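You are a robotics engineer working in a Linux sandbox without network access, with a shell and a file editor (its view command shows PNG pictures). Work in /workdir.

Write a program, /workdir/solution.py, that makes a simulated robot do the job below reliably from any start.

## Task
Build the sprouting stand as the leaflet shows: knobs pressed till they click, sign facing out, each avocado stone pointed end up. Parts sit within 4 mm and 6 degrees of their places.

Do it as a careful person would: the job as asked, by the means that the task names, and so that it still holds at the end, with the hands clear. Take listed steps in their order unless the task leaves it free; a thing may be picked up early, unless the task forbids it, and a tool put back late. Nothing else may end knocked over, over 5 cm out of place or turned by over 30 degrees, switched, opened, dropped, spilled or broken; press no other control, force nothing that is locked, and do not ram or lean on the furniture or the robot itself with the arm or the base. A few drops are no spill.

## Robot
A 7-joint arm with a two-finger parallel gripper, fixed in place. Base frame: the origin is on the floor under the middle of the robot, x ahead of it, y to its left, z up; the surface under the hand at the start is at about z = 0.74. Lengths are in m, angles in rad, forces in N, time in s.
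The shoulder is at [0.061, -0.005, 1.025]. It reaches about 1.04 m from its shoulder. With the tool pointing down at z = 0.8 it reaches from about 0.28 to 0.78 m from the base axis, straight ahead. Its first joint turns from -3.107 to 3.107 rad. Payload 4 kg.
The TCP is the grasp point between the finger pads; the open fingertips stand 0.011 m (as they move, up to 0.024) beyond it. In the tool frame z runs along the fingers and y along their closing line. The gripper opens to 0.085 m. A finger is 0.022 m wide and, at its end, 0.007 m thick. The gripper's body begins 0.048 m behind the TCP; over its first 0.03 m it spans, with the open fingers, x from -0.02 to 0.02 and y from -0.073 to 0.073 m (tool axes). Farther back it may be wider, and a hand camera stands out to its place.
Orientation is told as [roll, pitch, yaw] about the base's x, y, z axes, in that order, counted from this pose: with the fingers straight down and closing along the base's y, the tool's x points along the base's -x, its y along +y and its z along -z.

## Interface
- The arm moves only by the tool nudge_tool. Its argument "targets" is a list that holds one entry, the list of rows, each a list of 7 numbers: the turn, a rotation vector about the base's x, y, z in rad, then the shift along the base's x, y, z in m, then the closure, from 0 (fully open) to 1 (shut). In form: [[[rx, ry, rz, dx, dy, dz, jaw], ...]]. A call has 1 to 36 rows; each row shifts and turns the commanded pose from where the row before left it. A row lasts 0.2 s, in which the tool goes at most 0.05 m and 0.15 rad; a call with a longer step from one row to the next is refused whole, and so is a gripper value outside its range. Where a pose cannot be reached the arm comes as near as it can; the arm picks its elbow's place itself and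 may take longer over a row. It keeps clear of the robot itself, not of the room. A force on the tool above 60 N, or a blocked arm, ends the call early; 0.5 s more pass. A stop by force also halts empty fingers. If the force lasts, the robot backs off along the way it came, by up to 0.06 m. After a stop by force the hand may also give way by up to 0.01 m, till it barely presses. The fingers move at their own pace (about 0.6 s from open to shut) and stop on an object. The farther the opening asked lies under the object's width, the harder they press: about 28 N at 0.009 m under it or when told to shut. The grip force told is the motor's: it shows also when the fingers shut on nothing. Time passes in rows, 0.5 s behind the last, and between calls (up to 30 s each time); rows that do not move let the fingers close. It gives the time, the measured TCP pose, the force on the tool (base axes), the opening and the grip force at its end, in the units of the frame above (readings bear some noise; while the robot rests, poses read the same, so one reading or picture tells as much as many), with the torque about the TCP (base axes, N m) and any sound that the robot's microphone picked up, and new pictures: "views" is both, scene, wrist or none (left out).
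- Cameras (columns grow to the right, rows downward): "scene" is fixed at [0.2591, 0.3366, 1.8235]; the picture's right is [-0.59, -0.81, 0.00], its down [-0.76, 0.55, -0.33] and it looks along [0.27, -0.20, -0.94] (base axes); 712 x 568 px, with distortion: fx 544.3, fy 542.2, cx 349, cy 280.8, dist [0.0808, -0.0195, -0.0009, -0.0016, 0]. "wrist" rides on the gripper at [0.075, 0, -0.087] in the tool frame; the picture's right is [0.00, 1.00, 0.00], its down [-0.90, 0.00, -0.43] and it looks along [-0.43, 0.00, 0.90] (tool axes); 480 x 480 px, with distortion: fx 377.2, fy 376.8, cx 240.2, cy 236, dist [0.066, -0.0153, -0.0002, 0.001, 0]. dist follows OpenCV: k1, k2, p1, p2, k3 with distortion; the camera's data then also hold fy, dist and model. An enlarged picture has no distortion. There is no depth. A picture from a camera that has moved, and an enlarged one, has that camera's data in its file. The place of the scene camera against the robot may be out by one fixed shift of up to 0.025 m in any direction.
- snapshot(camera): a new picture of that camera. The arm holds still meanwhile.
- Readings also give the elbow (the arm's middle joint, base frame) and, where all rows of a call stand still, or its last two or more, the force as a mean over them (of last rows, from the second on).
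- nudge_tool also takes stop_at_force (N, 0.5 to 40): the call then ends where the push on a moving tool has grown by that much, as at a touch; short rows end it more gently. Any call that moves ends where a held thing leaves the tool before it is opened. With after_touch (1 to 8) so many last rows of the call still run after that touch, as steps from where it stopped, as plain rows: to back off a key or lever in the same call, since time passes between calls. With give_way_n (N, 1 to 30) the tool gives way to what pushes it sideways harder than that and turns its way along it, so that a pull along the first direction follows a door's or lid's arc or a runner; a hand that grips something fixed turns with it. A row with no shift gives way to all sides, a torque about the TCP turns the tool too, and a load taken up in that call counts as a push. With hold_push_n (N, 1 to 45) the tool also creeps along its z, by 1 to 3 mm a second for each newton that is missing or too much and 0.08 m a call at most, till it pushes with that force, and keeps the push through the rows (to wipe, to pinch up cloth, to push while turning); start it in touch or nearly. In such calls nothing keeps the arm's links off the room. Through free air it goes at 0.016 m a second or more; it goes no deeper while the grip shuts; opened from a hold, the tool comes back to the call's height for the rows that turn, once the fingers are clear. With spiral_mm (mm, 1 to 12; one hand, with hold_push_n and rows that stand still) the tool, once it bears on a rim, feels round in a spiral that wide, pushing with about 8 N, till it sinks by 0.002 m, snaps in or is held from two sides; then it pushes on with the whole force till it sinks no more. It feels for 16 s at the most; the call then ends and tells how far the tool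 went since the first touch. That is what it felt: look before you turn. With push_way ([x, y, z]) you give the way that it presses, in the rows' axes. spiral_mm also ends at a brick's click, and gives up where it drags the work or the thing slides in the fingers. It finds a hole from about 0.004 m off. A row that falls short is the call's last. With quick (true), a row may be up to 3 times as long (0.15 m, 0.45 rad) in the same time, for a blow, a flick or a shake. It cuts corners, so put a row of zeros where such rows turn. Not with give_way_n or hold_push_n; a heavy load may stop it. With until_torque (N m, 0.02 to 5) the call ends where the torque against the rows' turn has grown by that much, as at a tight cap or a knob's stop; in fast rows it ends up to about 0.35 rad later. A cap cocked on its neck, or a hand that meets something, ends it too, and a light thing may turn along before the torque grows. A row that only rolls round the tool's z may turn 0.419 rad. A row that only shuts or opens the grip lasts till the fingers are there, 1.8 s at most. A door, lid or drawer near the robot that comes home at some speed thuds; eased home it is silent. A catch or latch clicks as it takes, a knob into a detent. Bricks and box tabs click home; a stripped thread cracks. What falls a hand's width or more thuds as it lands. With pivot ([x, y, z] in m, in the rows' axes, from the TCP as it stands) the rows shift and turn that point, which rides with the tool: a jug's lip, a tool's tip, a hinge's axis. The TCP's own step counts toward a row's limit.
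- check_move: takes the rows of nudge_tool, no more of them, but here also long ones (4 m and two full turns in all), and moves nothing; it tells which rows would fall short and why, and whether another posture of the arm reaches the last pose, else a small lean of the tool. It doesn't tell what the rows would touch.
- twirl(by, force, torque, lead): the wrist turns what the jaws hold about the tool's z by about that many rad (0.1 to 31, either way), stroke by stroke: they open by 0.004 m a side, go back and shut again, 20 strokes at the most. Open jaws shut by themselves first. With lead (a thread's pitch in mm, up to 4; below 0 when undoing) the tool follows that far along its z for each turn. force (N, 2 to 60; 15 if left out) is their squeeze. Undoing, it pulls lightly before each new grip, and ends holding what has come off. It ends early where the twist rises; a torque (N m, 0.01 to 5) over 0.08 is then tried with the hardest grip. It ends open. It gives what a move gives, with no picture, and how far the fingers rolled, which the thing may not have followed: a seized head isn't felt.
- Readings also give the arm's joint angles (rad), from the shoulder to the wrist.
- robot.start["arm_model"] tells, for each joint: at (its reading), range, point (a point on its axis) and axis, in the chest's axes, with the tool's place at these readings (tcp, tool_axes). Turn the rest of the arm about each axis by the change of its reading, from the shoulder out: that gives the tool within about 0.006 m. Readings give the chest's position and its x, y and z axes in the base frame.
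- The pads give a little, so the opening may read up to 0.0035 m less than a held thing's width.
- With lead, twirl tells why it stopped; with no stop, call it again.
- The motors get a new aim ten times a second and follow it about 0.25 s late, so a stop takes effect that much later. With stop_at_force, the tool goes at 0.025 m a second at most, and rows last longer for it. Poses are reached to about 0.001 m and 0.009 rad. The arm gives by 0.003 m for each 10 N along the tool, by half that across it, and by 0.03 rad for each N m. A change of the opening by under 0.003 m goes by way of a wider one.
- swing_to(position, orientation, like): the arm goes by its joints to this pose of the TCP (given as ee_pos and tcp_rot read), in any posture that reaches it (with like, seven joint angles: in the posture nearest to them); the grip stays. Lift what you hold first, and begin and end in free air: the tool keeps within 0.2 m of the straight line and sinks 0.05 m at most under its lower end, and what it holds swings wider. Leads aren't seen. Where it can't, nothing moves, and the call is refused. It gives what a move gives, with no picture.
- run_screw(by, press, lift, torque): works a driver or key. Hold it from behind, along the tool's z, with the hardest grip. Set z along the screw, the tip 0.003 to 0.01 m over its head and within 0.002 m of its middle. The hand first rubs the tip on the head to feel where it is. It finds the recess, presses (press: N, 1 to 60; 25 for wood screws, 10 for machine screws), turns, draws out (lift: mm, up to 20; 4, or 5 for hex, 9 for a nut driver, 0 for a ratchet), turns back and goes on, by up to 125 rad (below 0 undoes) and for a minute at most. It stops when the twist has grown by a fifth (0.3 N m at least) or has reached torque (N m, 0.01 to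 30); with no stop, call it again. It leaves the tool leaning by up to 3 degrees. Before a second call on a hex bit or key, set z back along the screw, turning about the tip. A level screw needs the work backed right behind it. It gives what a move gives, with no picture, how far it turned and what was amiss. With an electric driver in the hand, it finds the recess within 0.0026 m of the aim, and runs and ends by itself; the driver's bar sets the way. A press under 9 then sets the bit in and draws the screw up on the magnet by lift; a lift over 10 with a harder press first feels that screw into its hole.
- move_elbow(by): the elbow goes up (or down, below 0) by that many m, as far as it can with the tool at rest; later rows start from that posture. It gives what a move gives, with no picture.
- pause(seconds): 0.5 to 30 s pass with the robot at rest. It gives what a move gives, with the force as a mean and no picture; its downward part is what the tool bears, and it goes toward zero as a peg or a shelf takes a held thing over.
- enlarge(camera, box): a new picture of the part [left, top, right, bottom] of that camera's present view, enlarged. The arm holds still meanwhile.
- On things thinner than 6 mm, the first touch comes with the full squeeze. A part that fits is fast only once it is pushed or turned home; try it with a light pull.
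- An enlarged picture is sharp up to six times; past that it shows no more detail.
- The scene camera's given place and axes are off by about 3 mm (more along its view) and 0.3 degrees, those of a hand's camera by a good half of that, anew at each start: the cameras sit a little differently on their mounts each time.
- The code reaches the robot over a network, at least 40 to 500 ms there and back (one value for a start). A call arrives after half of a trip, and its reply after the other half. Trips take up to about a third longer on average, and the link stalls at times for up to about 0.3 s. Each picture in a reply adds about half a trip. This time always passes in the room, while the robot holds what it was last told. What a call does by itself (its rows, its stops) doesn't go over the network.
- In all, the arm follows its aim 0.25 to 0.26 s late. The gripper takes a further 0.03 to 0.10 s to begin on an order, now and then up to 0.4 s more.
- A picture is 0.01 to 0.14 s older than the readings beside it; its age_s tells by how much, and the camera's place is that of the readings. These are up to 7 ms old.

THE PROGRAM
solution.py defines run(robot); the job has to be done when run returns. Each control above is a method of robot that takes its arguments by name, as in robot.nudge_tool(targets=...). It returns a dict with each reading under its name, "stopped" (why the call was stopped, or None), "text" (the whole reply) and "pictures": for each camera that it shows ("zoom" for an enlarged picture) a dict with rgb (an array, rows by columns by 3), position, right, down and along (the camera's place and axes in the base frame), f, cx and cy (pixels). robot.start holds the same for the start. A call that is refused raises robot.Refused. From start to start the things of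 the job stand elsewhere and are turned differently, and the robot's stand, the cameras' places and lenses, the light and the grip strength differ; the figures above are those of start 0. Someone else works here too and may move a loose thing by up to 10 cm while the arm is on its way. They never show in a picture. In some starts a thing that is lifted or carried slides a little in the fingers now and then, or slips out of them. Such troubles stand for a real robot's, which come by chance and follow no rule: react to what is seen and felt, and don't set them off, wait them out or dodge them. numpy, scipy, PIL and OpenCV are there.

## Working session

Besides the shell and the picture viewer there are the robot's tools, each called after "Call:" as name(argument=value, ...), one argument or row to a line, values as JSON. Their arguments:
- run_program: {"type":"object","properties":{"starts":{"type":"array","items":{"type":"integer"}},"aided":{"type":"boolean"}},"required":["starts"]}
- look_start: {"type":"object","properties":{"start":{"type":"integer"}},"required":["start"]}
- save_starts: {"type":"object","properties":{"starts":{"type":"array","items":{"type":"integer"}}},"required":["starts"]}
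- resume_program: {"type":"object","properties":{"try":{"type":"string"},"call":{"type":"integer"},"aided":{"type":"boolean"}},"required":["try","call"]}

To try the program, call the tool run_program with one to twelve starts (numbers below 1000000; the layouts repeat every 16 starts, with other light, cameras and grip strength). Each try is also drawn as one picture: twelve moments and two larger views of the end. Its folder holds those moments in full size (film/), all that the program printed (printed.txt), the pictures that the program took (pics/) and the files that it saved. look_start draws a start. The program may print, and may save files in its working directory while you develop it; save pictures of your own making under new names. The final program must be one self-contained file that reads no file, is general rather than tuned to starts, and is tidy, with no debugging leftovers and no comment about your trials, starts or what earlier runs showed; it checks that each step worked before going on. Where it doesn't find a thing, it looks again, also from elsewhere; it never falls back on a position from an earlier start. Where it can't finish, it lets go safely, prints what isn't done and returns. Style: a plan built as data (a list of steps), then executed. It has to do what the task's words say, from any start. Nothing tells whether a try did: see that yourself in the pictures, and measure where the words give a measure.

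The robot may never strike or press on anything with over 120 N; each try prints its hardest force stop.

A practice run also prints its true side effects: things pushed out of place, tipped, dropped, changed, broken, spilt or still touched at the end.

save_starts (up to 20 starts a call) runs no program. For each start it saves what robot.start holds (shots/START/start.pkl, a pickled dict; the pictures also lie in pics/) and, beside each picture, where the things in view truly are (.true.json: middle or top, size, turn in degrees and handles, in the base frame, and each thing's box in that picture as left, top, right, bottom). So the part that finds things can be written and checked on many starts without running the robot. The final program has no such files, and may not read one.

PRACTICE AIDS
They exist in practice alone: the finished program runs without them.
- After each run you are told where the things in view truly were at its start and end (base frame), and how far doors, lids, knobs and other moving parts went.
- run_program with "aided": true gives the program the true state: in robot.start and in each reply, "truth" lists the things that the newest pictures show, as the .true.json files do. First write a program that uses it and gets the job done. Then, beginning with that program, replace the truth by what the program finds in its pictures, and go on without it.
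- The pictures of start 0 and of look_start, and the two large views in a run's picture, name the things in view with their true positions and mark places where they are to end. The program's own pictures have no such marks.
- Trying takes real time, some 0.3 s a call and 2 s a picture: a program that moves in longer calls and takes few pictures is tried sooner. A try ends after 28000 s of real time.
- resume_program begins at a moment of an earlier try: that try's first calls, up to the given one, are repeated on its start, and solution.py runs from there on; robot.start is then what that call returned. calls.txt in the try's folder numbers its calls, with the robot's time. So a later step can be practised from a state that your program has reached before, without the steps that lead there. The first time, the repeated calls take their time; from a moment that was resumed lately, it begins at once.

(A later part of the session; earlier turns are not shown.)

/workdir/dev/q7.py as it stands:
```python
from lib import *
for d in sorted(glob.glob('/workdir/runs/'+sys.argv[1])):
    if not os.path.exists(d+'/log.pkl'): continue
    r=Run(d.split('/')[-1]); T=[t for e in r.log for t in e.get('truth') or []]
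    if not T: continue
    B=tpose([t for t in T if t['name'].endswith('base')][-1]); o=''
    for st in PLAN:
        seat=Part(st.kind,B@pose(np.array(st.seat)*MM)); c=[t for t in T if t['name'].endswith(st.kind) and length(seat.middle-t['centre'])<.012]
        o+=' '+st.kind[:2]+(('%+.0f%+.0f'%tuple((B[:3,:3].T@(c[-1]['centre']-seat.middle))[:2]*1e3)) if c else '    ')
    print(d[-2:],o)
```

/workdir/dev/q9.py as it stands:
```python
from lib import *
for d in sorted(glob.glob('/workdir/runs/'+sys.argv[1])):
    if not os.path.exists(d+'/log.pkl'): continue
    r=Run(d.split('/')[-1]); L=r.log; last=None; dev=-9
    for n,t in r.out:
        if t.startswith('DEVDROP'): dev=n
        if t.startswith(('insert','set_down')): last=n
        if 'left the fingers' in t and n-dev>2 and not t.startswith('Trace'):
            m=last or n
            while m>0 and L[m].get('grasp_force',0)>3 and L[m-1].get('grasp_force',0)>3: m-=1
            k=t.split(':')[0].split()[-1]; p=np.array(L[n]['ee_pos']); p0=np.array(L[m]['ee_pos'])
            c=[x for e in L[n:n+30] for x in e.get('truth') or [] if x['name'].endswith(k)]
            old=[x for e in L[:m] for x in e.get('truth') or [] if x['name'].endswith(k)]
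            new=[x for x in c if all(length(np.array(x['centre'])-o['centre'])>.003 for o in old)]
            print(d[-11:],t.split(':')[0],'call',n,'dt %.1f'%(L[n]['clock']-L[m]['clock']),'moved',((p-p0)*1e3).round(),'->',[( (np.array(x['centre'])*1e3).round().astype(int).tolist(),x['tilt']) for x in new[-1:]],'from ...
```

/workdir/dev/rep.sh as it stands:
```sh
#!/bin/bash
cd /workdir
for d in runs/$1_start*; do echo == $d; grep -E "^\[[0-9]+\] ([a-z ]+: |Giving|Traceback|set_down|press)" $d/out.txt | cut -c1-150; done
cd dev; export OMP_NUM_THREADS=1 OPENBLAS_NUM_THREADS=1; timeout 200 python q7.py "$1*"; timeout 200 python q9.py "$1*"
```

```bash
cd /workdir; dev/rep.sh 030 2>&1 | head -150
```

```text
== runs/030_start105
== runs/030_start112
== runs/030_start123
== runs/030_start127
[139] deck: the deck is not in its seat
[196] deck: a deck is nowhere to be seen
[254] deck: a deck is nowhere to be seen
[319] deck: a deck is nowhere to be seen
[384] deck: a deck is nowhere to be seen
[384] Giving up: too many attempts
== runs/030_start128
== runs/030_start129
== runs/030_start130
[90] sign: found no way to take hold of it
== runs/030_start131
== runs/030_start132
[61] left end board: the part left the fingers
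[235] right knob: the part left the fingers
[280] set_down [ 405.1 -376.2  750. ]
== runs/030_start133
== runs/030_start134
[175] right knob: it has worked loose in the fingers
[175] set_down [569.4 254.2 739.7]
[309] middle collar: the part left the fingers
== runs/030_start135
[326] left stone: the part left the fingers
05  bo-0+1 bo+0-0 si-0+1 de-1-0 kn-0+1 kn+0-0 be+1+0 be-2-0 be-1-0 co+2+0 co-1-1 co-1-0 st+2+0 st-1-1 st-1-0
12  bo-0+1 bo-0-1 si+1+0 de-0+1 kn-0+1 kn-0-1 be-0+1 be+1+1 be-0+0 co-0-0 co+2+1 co+1-1 st-0-0 st+2+1 st+1-1
23  bo-1-1 bo-1+0 si+0-0 de+1+1 kn-1-1 kn-1+0 be+2+1 be-0+0 be+0+1 co+2+1 co-0+0 co-0+2 st+2+1 st-0+0 st-0+2
27  bo+2+0 bo+0+1 si-1+1 de     kn     kn     be     be     be     co     co     co     st     st     st    
28  bo-0+1 bo-0-1 si-0+0 de-0-0 kn-0+1 kn-0-1 be+1+0 be-0+2 be-0+0 co+1-1 co-0+2 co-1-1 st+1-1 st-0+2 st-1-1
29  bo-0+0 bo+1+1 si+1+1 de+1+1 kn-0+0 kn+1+1 be-1+1 be+0+1 be+2+1 co-1+1 co-1+1 co+3+0 st-1+1 st-1+1 st+3+0
30  bo+1+1 bo+1+0 si+1+0 de+2+1 kn+1+1 kn+1+0 be+1+1 be+1+1 be+1+2 co+1+0 co-0+0 co-0+2 st+1+0 st-0+0 st-0+2
31  bo+0-2 bo+0+0 si-1-0 de+1-2 kn+0-2 kn+0+0 be+1-2 be+2-3 be-1-0 co-0-2 co+1-3 co-1-0 st-0-2 st+1-3 st-1-0
32  bo-0+0 bo+0-1 si-0+1 de+1-0 kn-0+0 kn+0-1 be+1-0 be+0-0 be+1-0 co+1+0 co-1+0 co+1-0 st+1+0 st+0-0 st+1-0
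33  bo+0+0 bo+0+0 si+1+1 de+0+0 kn+0+0 kn+0+0 be-0-1 be+1+1 be+0-1 co-0-1 co-0+1 co-1-1 st-0-1 st-0+1 st-1-1
34  bo-0+1 bo+1-1 si+1-0 de+0+0 kn-0+1 kn+1-1 be+0+0 be+0+0 be+0-0 co+0+0 co+0+0 co+1-1 st+0+0 st+0+0 st+1-1
35  bo-0+1 bo-0+0 si+1+0 de-0+1 kn-0+1 kn-0+0 be-0+1 be-1+1 be-1+0 co-1+1 co-2+2 co-1+0 st-1+1 st-2+2 st-1+0
30_start132 left end board call 61 dt 5.3 moved [-47. -82.  76.] -> [([549, 503, 801], 0)] from [556. 522. 808.]
30_start132 right knob call 235 dt 4.9 moved [111.  70. 113.] -> [([403, -59, 751], 90)] from [320. -68. 769.]
30_start134 middle collar call 309 dt 6.3 moved [-51. 220. 106.] -> [([480, 100, 750], 0)] from [516. -97. 764.]
30_start135 left stone call 326 dt 1.1 moved [ 1. -0. 26.] -> [([487, 480, 766], 35)] from [484. 482. 812.]
```

View /workdir/runs/030_start127/film.png

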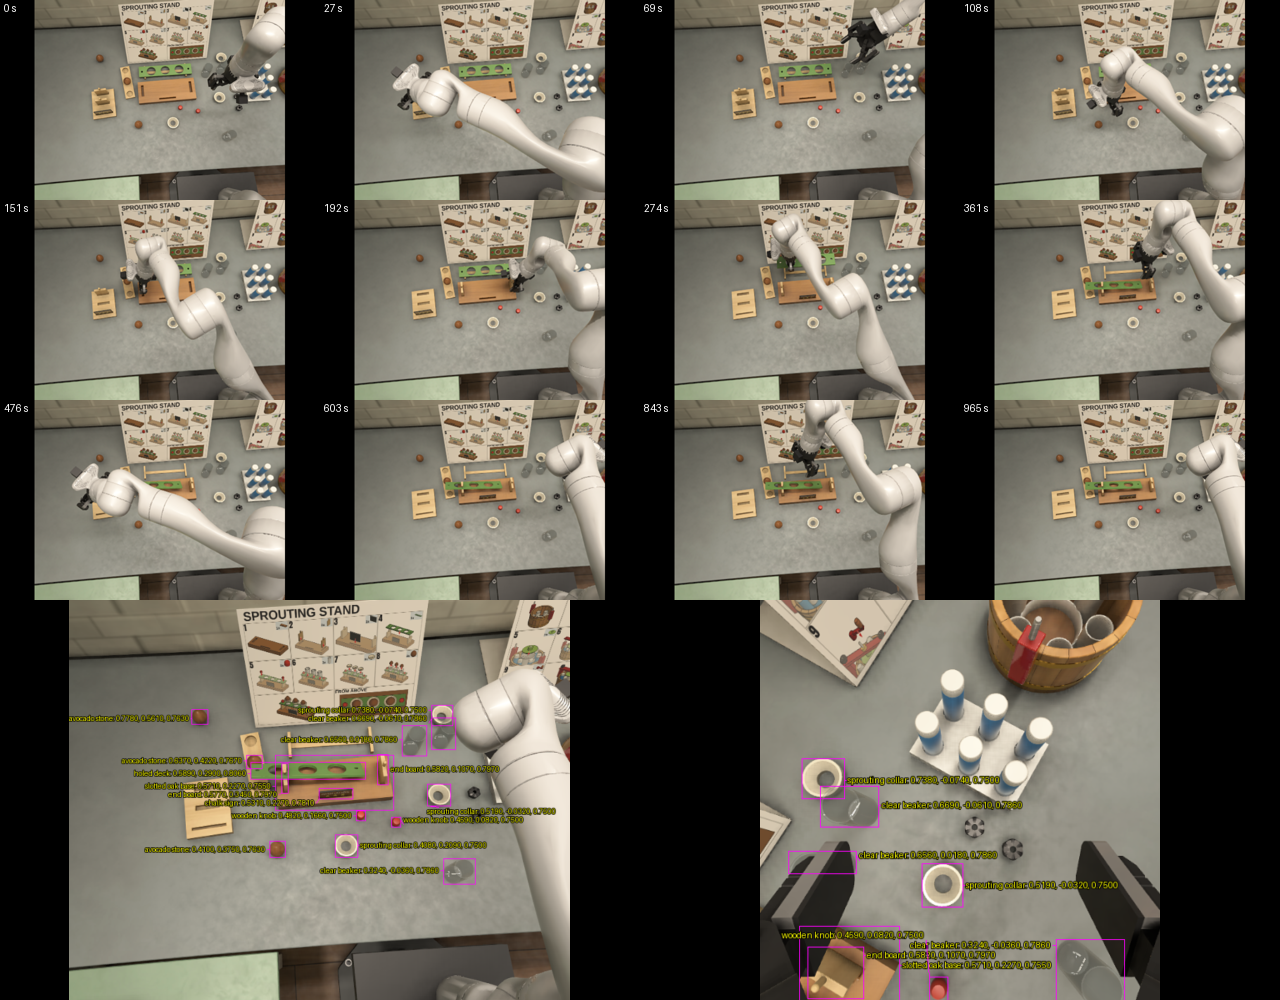

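```bash
cd /workdir; python dev/calls.py 030_start127 117 146; ls runs/030_start127/pics | sed -n 1,400p | tr '\n' ' '
```

```text
117 snaps
     > support sign(530.6,226.9,780.7 y-88.8 t0.3) 0.64
     > support sign(530.6,226.9,780.7 y-88.8 t0.3) 0.64
     > support sign(530.6,226.9,780.7 y-88.8 t0.3) 0.64
     > read_sign sign(530.6,226.9,780.7 y-88.8 t0.3) [v112 v117] -> 0.89  0.0s
     > inspect sign(530.2,226.4,780.9 y-88.7 t0.1) sign -> None sign(530.6,226.9,780.7 y-88.8 t0.3) 0.3s
     > work_on deck
     > pick_up Move(3.6 deck(684.6,297.0,758.1 y89.9 t0.3) w58 lean0r8x0)
118 nudge17 t254 [501.1 129.4 907.3] F[ 0.1 -0.9  0.1] w74.4  
119 nudge16 t258 [ 663.1  290.7 1076.4] F[-0.2  0.2  1. ] w74.4  
120 nudge13 t262 [677.5 296.9 815.2] F[ 0.9 -0.4 -0.2] w74.4  
121 snaps
     > support deck(685.1,296.5,757.3 y89.9 t0.6) 0.47
     > relocate deck(684.6,297.0,758.1 y89.9 t0.3) [v121] [] -> True deck(685.1,296.5,757.3 y89.9 t0.6) 0.1s
122 nudge2 t263 [681.1 297.  795.8] F[-0.4 -0.5  0.3] w74.4  
123 nudge3 t265 [679.8 296.8 797. ] F[-0.3 -0.2 -0.4] w74.4  
124 nudge3 t266 [679.6 296.5 795.6] F[0.4 0.5 0. ] w74.4  
125 nudge3 t267 [679.9 296.7 796.6] F[-0.3  0.2  0.4] w74.4  
126 nudge7 stop_=5 t269 [684.5 296.5 764.2] F[-0.3 -0.5 -0.4] w74.4  
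127 nudge2 t271 [684.6 296.3 764.8] F[0.7 0.4 0.1] w58.5  
128 nudge3 t272 [683.9 297.1 790. ] F[-1.2  0.2 -0.2] w58.5  
     > insert deck [ 0.  8. 82.]
129 nudge5 t274 [682.5 296.8 873.1] F[ 0.2  0.4 -0.4] w58.5  
130 nudge13 t277 [553.8 259.  871.3] F[0.3 0.3 0. ] w58.5  
131 nudge13 t280 [558.4 221.2 872.6] F[-0.7  0.1 -1. ] w58.5  
132 nudge12 t284 [580.6 226.8 873.5] F[ 0.7  0.  -0.2] w58.5  
133 move_ t286 [580.9 226.5 873.6] F[-0.5 -0.2  0.3] w58.5  
134 snaps
     > load deck(579.9,226.0,867.0 y91.3 t0.6) shift [ 0.3  0.1 -0.8] turn [-0.5  0.1 -0. ] support 0.42
     > support base(571.3,226.7,754.9 y-88.9 t0.0) 0.49
     > relocate base(571.5,226.7,754.9 y-88.9 t0.0) [v134] [deck(579.9,226.0,867.0 y91.3 t0.6)] -> True base(571.3,226.7,754.9 y-88.9 t0.0) 0.1s
     > aim_at deck [579.3 226.8 821.9] v134 -> [579.  226.7 821.9]  0.0s
135 nudge5 stop_=6 t288 [579.7 227.4 856.1] F[-0.1 -0.6 -0.5] w58.5  
136 nudge13 stop_=6 t293 [580.1 226.6 822.1] F[-0.4 -0.6 -0.3] w58.5  
137 nudge2 t295 [580.  226.8 821.2] F[-0.7  0.4 -0.1] w66.1  
138 nudge5 t296 [586.4 227.5 872.6] F[ 0.1 -0.9  0.4] w66.1  
139 snaps
     > support deck(579.0,226.6,825.1 y91.5 t0.4) 0.06
     > support deck(579.0,226.6,825.1 y91.5 t0.4) 0.06
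     > support deck(579.2,227.4,824.9 y91.7 t0.3) 0.08
     > support deck(581.0,226.9,825.9 y91.2 t0.5) 0.07
     > support deck(577.9,227.1,825.4 y91.4 t0.4) 0.06
     > support deck(579.4,229.1,825.3 y91.3 t0.4) 0.07
     > support deck(579.1,225.9,824.8 y91.5 t0.5) 0.07
     > support deck(579.2,227.4,824.9 y91.7 t0.3) 0.08
     > deck: the deck is not in its seat
     > free_hand
140 nudge5 t299 [585.6 225.5 988.9] F[-0.2  0.4 -0.6] w66.1  
141 nudge2 t300 [585.7 225.4 988.5] F[ 0.7 -0.3  0.5] w84.7  
     > survey [board(576.9,346.8,796.9 y-88.9 t0.0) board(576.9,346.8,805.9 y-88.9 t0.0) board(576.9,346.8,814.9 y-88.9 t0.0)..]
142 nudge21 t305 [ 356.8 -173.1 1075. ] F[-0.3 -0.3 -1.3] w84.7  
143 swing t307 [ 356.7 -173.2 1076.1] F[0.1 0.  0.7] w84.7  
144 nudge3 t309 [ 357.  -173.8 1075.3] F[0.1 0.  0.2] w84.7  
145 snaps
146 nudge7 t311 [ 400.6  -31.1 1076.8] F[ 0.   0.6 -0.5] w84.7  
000_scene.json 000_scene.png 000_wrist.json 000_wrist.png 004_wrist.json 004_wrist.png 006_wrist.json 006_wrist.png 009_wrist.json 009_wrist.png 011_wrist.json 011_wrist.png 015_wrist.json 015_wrist.png 017_wrist.json 017_wrist.png 020_wrist.json 020_wrist.png 022_wrist.json 022_wrist.png 025_wrist.json 025_wrist.png 027_wrist.json 027_wrist.png 030_wrist.json 030_wrist.png 033_wrist.json 033_wrist.png 035_wrist.json 035_wrist.png 038_wrist.json 038_wrist.png 044_wrist.json 044_wrist.png 051_wrist.json 051_wrist.png 054_wrist.json 054_wrist.png 058_wrist.json 058_wrist.png 063_wrist.json 063_wrist.png 067_wrist.json 067_wrist.png 071_wrist.json 071_wrist.png 082_wrist.json 082_wrist.png 092_wrist.json 092_wrist.png 097_wrist.json 097_wrist.png 106_wrist.json 106_wrist.png 112_wrist.json 112_wrist.png 117_wrist.json 117_wrist.png 127_wrist.json 127_wrist.png 137_wrist.json 137_wrist.png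 143_wrist.json 143_wrist.png 148_wrist.json 148_wrist.png 162_wrist.json 162_wrist.png 168_wrist.json 168_wrist.png 175_wrist.json 175_wrist.png 177_wrist.json 177_wrist.png 179_wrist.json 179_wrist.png 181_wrist.json 181_wrist.png 183_wrist.json 183_wrist.png 186_wrist.json 186_wrist.png 188_wrist.json 188_wrist.png 190_wrist.json 190_wrist.png 192_wrist.json 192_wrist.png 194_wrist.json 194_wrist.png 196_wrist.json 196_wrist.png 199_wrist.json 199_wrist.png 201_wrist.json 201_wrist.png 204_wrist.json 204_wrist.png 211_wrist.json 211_wrist.png 213_wrist.json 213_wrist.png 215_wrist.json 215_wrist.png 217_wrist.json 217_wrist.png 220_wrist.json 220_wrist.png 222_wrist.json 222_wrist.png 224_wrist.json 224_wrist.png 226_wrist.json 226_wrist.png 228_wrist.json 228_wrist.png 230_wrist.json 230_wrist.png 238_wrist.json 238_wrist.png 240_wrist.json 240_wrist.png 242_wrist.json 242_wrist.png 244_wrist.json 244_wrist.png 246_wrist.json 246_wrist.png 248_wrist.json 248_wrist.png 251_wrist.json 251_wrist.png 253_wrist.json 253_wrist.png 255_wrist.json 255_wrist.png 257_wrist.json 257_wrist.png 259_wrist.json 259_wrist.png 262_wrist.json 262_wrist.png 264_wrist.json 264_wrist.png 267_wrist.json 267_wrist.png 274_wrist.json 274_wrist.png 276_wrist.json 276_wrist.png 278_wrist.json 278_wrist.png 280_wrist.json 280_wrist.png 282_wrist.json 282_wrist.png 284_wrist.json 284_wrist.png 286_wrist.json 286_wrist.png 288_wrist.json 288_wrist.png 290_wrist.json 290_wrist.png 293_wrist.json 293_wrist.png 301_wrist.json 301_wrist.png 303_wrist.json 303_wrist.png 305_wrist.json 305_wrist.png 307_wrist.json 307_wrist.png 309_wrist.json 309_wrist.png 311_wrist.json 311_wrist.png 313_wrist.json 313_wrist.png 315_wrist.json 315_wrist.png 317_wrist.json 317_wrist.png 320_wrist.json 320_wrist.png 322_wrist.json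 322_wrist.png 324_wrist.json 324_wrist.png 327_wrist.json 327_wrist.png 330_wrist.json 330_wrist.png 336_wrist.json 336_wrist.png 338_wrist.json 338_wrist.png 340_wrist.json 340_wrist.png 342_wrist.json 342_wrist.png 345_wrist.json 345_wrist.png 347_wrist.json 347_wrist.png 349_wrist.json 349_wrist.png 351_wrist.json 351_wrist.png 353_wrist.json 353_wrist.png 355_wrist.json 355_wrist.png 358_wrist.json 358_wrist.png 361_wrist.json 361_wrist.png 363_wrist.json 363_wrist.png 369_wrist.json 369_wrist.png 371_wrist.json 371_wrist.png 373_wrist.json 373_wrist.png 375_wrist.json 375_wrist.png 378_wrist.json 378_wrist.png 380_wrist.json 380_wrist.png 382_wrist.json 382_wrist.png 384_wrist.json 384_wrist.png 386_wrist.json 386_wrist.png 388_wrist.json 388_wrist.png 390_wrist.json 390_wrist.png 393_wrist.json 393_wrist.png 395_wrist.json 395_wrist.png 398_wrist.json 398_wrist.png 400_wrist.json 400_wrist.png 402_wrist.json 402_wrist.png 406_wrist.json 406_wrist.png 413_wrist.json 413_wrist.png 415_wrist.json 415_wrist.png 417_wrist.json 417_wrist.png 419_wrist.json 419_wrist.png 421_wrist.json 421_wrist.png 423_wrist.json 423_wrist.png 425_wrist.json 425_wrist.png 427_wrist.json 427_wrist.png 429_wrist.json 429_wrist.png 431_wrist.json 431_wrist.png 
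```

```bash
cd /workdir; wc -l src/*.py; cat src/k_build.py
```

```text
   105 src/a_base.py
   170 src/b_arm.py
   155 src/c_shapes.py
   146 src/d_view.py
   165 src/e_fit.py
   154 src/f_find.py
   172 src/g_world.py
   235 src/h_grasp.py
    65 src/i_pilot.py
   325 src/j_eyes.py
   287 src/k_build.py
  1979 total


# ---------------------------------------------------------------- the job

@dataclass(frozen=True)
class Step:
    """A part of this kind goes to the seat (mm in the base's frame), entry mm deep into or onto another."""
    name: str
    kind: str
    seat: tuple
    entry: float
    onto: str


ENDS, HOLES = {"left": -120, "right": 120}, {"middle": 0, "left": -72, "right": 72}
PLAN = [
    *(Step(f"{side} end board", "board", (x, 8, 12), 18, "base") for side, x in ENDS.items()),
    Step("sign", "sign", (0, -41.4, 12), 18, "base"),
    Step("deck", "deck", (0, 8, 82), 20, "board"),
    *(Step(f"{side} knob", "knob", (x, 8, 90), 12, "board") for side, x in ENDS.items()),
    *(Step(f"{side} beaker", "beaker", (x, 8, 30), 60, "deck") for side, x in HOLES.items()),
    *(Step(f"{side} collar", "collar", (x, 8, 114), 8, "beaker") for side, x in HOLES.items()),
    *(Step(f"{side} stone", "stone", (x, 8, 118), 14, "collar") for side, x in HOLES.items()),
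]
MOST_OFF, MOST_TILT = 4 * MM, 6 * DEG
SELF_CENTRING = ("knob", "collar", "stone")
PUSHES = {"board": (6, 12), "sign": (6, 12), "deck": (6,), "knob": (6, 12, 20), "beaker": (6,), "collar": (6,), "stone": (3,)}
MOST_ATTEMPTS = 9
FEELERS = [(0, 0), (0, 0), (1.5, 0), (-1.5, 0), (0, 1.5), (0, -1.5)]


class Builder:
    def __init__(self, robot):
        self.robot = robot
        self.arm, self.world = Arm(robot), World()
        self.pilot, self.planner = Pilot(self.arm, self.world), Planner(self.arm, self.world)
        self.eyes = Eyes(robot, self.arm, self.world, self.pilot)
        self.attempts = dict.fromkeys([*PLAN, None], 0)
        self.move = None

    def seat(self, step):
        return self.world.base.place @ pose(np.array(step.seat) * MM)

    def sits(self, part, step):
        """Whether the part is in this step's seat: well within the tolerances or, after several attempts, within them."""
        share = 0.83 if self.attempts[step] < 4 else 1
        seat = Part(step.kind, self.seat(step))
        twist = min(length(turn_of(place[:3, :3].T @ part.place[:3, :3])) for place in alike(step.kind, seat.place))
        return (length(part.middle - seat.middle) < (1.25 if step.kind in SELF_CENTRING else share) * MOST_OFF
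                and (angle_between(part.axis, UP) if part.shape.round else twist) < share * MOST_TILT)

    def open_steps(self):
        return [step for step in PLAN if not any(part.step is step for part in self.world.parts)]

    def execute(self):
        """Works on the first open step till none is left and a last look agrees."""
        self.eyes.get_bearings()
        in_doubt = False
        while True:
            step = next(iter(self.open_steps()), None)
            self.attempts[step] += 2 if self.eyes.at_a_loss else 1
            if self.attempts[step] > MOST_ATTEMPTS:
                raise Trouble("too many attempts")
            try:
                if in_doubt:
                    self.take_stock()
                    step, in_doubt = next(iter(self.open_steps()), None), False
                if step:
                    self.work_on(step)
                elif self.look_over_stand():
                    return
            except (Trouble, self.robot.Refused) as trouble:
                print(f"{step.name if step else 'last look'}: {trouble}")
                in_doubt = True

    def take_stock(self):
        """Frees the hand and finds all parts anew; a lost one may be in a seat, or part of the way in."""
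        self.free_hand()
        self.eyes.survey([Part(step.kind, raised(self.seat(step), share * step.entry * MM))
                          for step in PLAN for share in (0, 0.5, 1)])

    def work_on(self, step):
        seat = Part(step.kind, self.seat(step))
        loose = [part for part in self.world.of(step.kind) if not part.step]
        loose = [part for part in loose if overlap(part, seat)] or loose
        if self.eyes.missing(step.kind):
            raise Trouble(f"a {step.kind} is nowhere to be seen")
        part, clicks = loose[0], self.arm.clicks
        if not self.sits(part, step):
            self.move = self.planner.to_seat(loose, seat.place)
            part = self.move.part
            if part is None:
                self.world.parts = self.world.but(*loose)
                raise Trouble("found no way to take hold of it")
            if not self.pick_up(self.move):
                return
            clicks = self.arm.clicks
            if not overlap(Part(step.kind, self.move.goal), seat):
                return self.rest(part)
            self.insert(step, inverse(self.world.base.place) @ self.move.goal)
        if step.kind == "knob" and self.arm.clicks == clicks:
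            self.press(part)
        self.inspect(part, step)

    def hover(self, tool, part):
        """The pose over this grasp of the part from which the camera has it in view and the fingers are clear of it."""
        tips = apply(tool, [0, 0, fingertip(self.arm.opening)])[2] - PAD_HALF_WIDTH * abs(tool[2, 0])
        return self.arm.within_reach(shifted(tool, way_out(tool) * max(part.top + 0.025 - tips, 0.05)))

    def pick_up(self, move):
        """Grasps the part and lifts it; False if it turns out to have moved, so that the move needs planning anew."""
        arm, part = self.arm, move.part
        planned, spin = Part(part.kind, part.place), inverse(part.place) @ move.start
        arm.jaw = 1 - move.grip.opening(SPARE_BEFORE) / FULL_OPENING
        self.pilot.travel(self.hover(move.start @ move.hold, part))
        self.eyes.confirm(part)
        if np.abs(part.hull - planned.hull).max() > 8 * MM:
            self.eyes.find_anew(part, plain=True)
            return False
        move.start = part.place @ spin
        grasp = move.start @ move.hold
        over = self.hover(grasp, part)
        near = shifted(over, -0.018 * way_out(grasp))
        arm.go(near, step=0.02, rest=1)
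        arm.trim(near, 0.7 * MM)
        self.world.parts.remove(part)
        if not self.close_on(grasp, move.grip):
            self.planner.failed_grasps.append(grasp)
            arm.set_opening(move.grip.opening(SPARE_BEFORE))
            arm.go(over, step=0.02)
            raise Trouble(f"the fingers did not get hold of the {part.kind}")
        arm.holding = arm.opening
        self.pilot.load = Part(part.kind, shifted(inverse(move.hold), apply(inverse(arm.tool), grasp[:3, 3]) * [1, 0, 1]))
        arm.go(raised(grasp, 0.025), step=0.012)
        return True

    def close_on(self, grasp, grip):
        """Feels its way down to the grasp and squeezes; returns whether the fingers hold something of the grip's width."""
        arm = self.arm
        if not arm.move(grasp, step=0.005, stop_at_force=5):
            arm.trim(grasp, 0.8 * MM)
        elif length(arm.tool[:3, 3] - grasp[:3, 3]) > 3 * MM:
            return False
        else:
            arm.go(shifted(arm.tool, 0.7 * MM * way_out(grasp)))
        arm.set_opening(grip.opening(SQUEEZE))
        return max(grip.width - 5, 1.5) < arm.opening / MM < grip.width + 3

    def aim_at(self, step, goal, view):
        """The goal, shifted to suit how the parts that are to hold this one sit in their own play."""
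        shifts, held = [], Part(step.kind, view.tool @ self.pilot.load.place)
        for part in self.world.of(step.onto):
            if part.step and length((part.middle - goal[:3, 3])[:2]) < max(part.shape.size[0], held.shape.size[0]) / 2:
                part.place = fit(part, [view], freedom((1, 1, 0), (0, 0, 0.3)), [*self.world.but(part), held],
                                 (3, 2, 1.5)).place
                shifts.append((part.place - self.seat(part.step))[:3, 3] * [1, 1, 0])
        return shifted(goal, np.mean(shifts, axis=0)) if shifts else goal

    def line_up(self, step, goal_on_base):
        """Measures the stand and the load, and follows the stand if need be; returns the tool's pose at the seat."""
        for _ in range(2):
            if abs(self.arm.opening - self.arm.holding) > 2.2 * MM:
                raise Trouble("it has worked loose in the fingers")
            view = self.eyes.confirm(self.world.base)
            put = self.aim_at(step, self.world.base.place @ goal_on_base, view) @ inverse(self.pilot.load.place)
            over = raised(put, step.entry * MM + 0.02)
            if length((over - self.arm.aim)[:3, 3]) < 0.02:
                break
            self.pilot.travel(over)
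        return put

    def insert(self, step, goal_on_base):
        """Takes the load to its seat, lowers it till it bears there, and lets go."""
        arm, load, entry = self.arm, self.pilot.load, step.entry * MM
        self.pilot.travel(raised(self.world.base.place @ goal_on_base @ inverse(load.place), entry + 0.02))
        for feeler in FEELERS:
            put = self.line_up(step, goal_on_base)
            put = shifted(put, about_z(heading(put)) @ [*feeler, 0] * MM)
            over, ready, clicks = raised(put, entry + 0.02), raised(put, entry + 0.004), arm.clicks
            arm.go(ready, step=0.005, rest=1, stop_at_force=6)
            arm.trim(ready)
            for push in PUSHES[step.kind]:
                arm.move(raised(put, -0.012), step=0.0005 * min(push, 6), stop_at_force=push)
                short = arm.tool[2, 3] - put[2, 3]
                if arm.clicks > clicks if step.kind == "knob" else short < 2.5 * MM:
                    break
                if short > entry - 1.5 * MM and push > 6:
                    break
            if short < (3 * MM if step.kind == "deck" else 0.55 * entry):
                if step.kind == "beaker":  # its hole is too wide to centre it
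                    arm.trim(raised(put, short))
                return self.let_go(raised(arm.tool @ load.place, -short))
            arm.go(over, step=0.015, rest=2)
        raise Trouble("it does not go in")

    def set_down(self, goal):
        """Puts the load on the table, or back where it came from."""
        arm, load = self.arm, self.pilot.load
        self.pilot.travel(raised(goal @ inverse(load.place), 0.035))
        self.eyes.measure_load(self.eyes.snap())
        put = goal @ inverse(load.place)
        arm.go(raised(put, 0.025), step=0.012, rest=1)
        arm.trim(raised(put, 0.025))
        arm.move(raised(put, -0.006), step=0.0025, stop_at_force=3)
        self.let_go(raised(arm.tool @ load.place, put[2, 3] - arm.tool[2, 3]))

    def rest(self, part):
        """Sets the load down on its way to the seat; a round part is looked for again, as it may roll."""
        self.set_down(self.move.goal)
        if part.shape.round:
            self.eyes.find_anew(part, plain=False)

    def let_go(self, place):
        arm, move = self.arm, self.move
        move.part.place = place
        self.world.parts.append(move.part)
        arm.holding = self.pilot.load = None
        arm.set_opening(move.grip.opening(SPARE_AFTER))
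        arm.go(self.hover(arm.tool, move.part), step=0.02, rest=2)

    def press(self, knob):
        """Presses on the knob with the shut fingers till it clicks or goes no further."""
        arm, clicks = self.arm, self.arm.clicks
        tips = apply(knob.place, [0, 0, knob.shape.size[2]])
        tools = [pose(tips - fingertip(0) * axes[:, 2], axes) for axes in
                 (tool_axes(yaw * DEG, lean * DEG) for yaw in range(0, 360, 15) for lean in (-20, -10, 0, 10, 20))]
        tool = min(tools, key=lambda tool: self.planner.awkwardness(tool) + self.planner.crowding(tool, 0, knob))
        self.pilot.travel(raised(tool, 0.03))
        arm.set_opening(0)
        for push in (12, 25):
            arm.move(raised(tool, -0.015), step=0.003, stop_at_force=push)
            if arm.clicks > clicks:
                break
        arm.go(raised(tool, 0.05), step=0.02)
        arm.set_opening(0.05, rest=2)

    def inspect(self, part, step):
        """Measures a part that should be seated, and counts its step as done if it is."""
        eyes, others = self.eyes, self.world.but(part)
        views = (eyes.measure_axis(part) if part.kind == "stone" else
                 list(eyes.look_around(part, 2, (45, 55), 0.24)) if part.kind == "sign" else []) or [eyes.snap()]
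        motions = freedom((2, 2, 2), (0, 0, 0)) if part.kind == "stone" else freedom((2, 2, 1), (0.5, 0.5, 1))
        fits = [fit(part, views, motions, others)]
        if support(fits[0], views, others) < 0.7 * SURE[part.kind]:
            to_seat = Part(step.kind, self.seat(step)).middle - part.middle
            fits += [fit(Part(part.kind, shifted(part.place, to_seat + np.array([x, y, 0]) * MM)), views, motions, others)
                     for x, y in FEELERS[1:]]
        part.place = max(fits, key=lambda fitted: support(fitted, views, others)).place
        if support(part, views, others) < (1 if part.kind == "stone" else 0.5) * SURE[part.kind]:
            self.world.parts.remove(part)
            raise Trouble(f"the {part.kind} is not in its seat")
        if part.kind == "sign":
            eyes.read_sign(part, views)
        part.step = step if self.sits(part, step) else None

    def look_over_stand(self):
        """A last look at what lies on top; returns whether all is in its place."""
        views = list(self.eyes.look_around(self.world.of("deck")[0], 3, (45, 55), 0.3))
        self.eyes.review(views)
        for stone in self.world.of("stone"):
            if not self.sits(fit(stone, views, freedom((2, 2, 2), (8, 8, 0)), self.world.but(stone)), stone.step):
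                self.inspect(stone, stone.step)
        return not self.open_steps()

    def free_hand(self):
        """Puts back what the hand still holds, and rises clear of everything."""
        arm = self.arm
        if arm.holding:
            self.set_down(self.move.start)
        self.pilot.load = None
        arm.aim = arm.tool.copy()
        arm.move(arm.within_reach(raised(arm.tool, np.clip(self.world.table + 0.25 - arm.tool[2, 3], 0.005, 0.15))), step=0.025)
        arm.set_opening(FULL_OPENING)


def run(robot):
    builder = Builder(robot)
    try:
        builder.execute()
    except Exception as trouble:  # whatever the cause, the hand must still let go safely
        print(f"Giving up: {trouble}")
    try:
        builder.free_hand()
    except (Trouble, robot.Refused) as trouble:
        print(f"Could not clear the hand: {trouble}")
    undone = [step.name for step in builder.open_steps()]
    print("Not done: " + ", ".join(undone) if undone else "The stand is built.")
```

```bash
cd /workdir; sed -n 125,150p runs/030_start127/calls.txt | cut -c1-260; python - <<'E'
from PIL import Image
ims=[Image.open(f'runs/030_start127/pics/{n}_wrist.png') for n in ('127','137','143','148','162','168')]
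W=Image.new('RGB',(1440,960))
for i,m in enumerate(ims): W.paste(m.resize((480,480)),((i%3)*480,(i//3)*480))
W.save('/tmp/a127.png')
E
```

```text
125 267.3 s nudge_tool
126 269.4 s nudge_tool
127 270.7 s nudge_tool
128 272.0 s nudge_tool
129 273.8 s nudge_tool
130 277.1 s nudge_tool
131 280.4 s nudge_tool
132 283.5 s nudge_tool
133 285.8 s move_elbow
134 286.1 s snapshot
135 288.5 s nudge_tool
136 292.6 s nudge_tool
137 294.6 s nudge_tool
138 296.3 s nudge_tool
139 296.6 s snapshot
140 298.9 s nudge_tool
141 300.2 s nudge_tool
142 305.1 s nudge_tool
143 307.2 s swing_to
144 308.6 s nudge_tool
145 308.7 s snapshot
146 311.0 s nudge_tool
147 311.3 s snapshot
148 313.5 s nudge_tool
149 313.7 s snapshot
150 315.9 s nudge_tool
```

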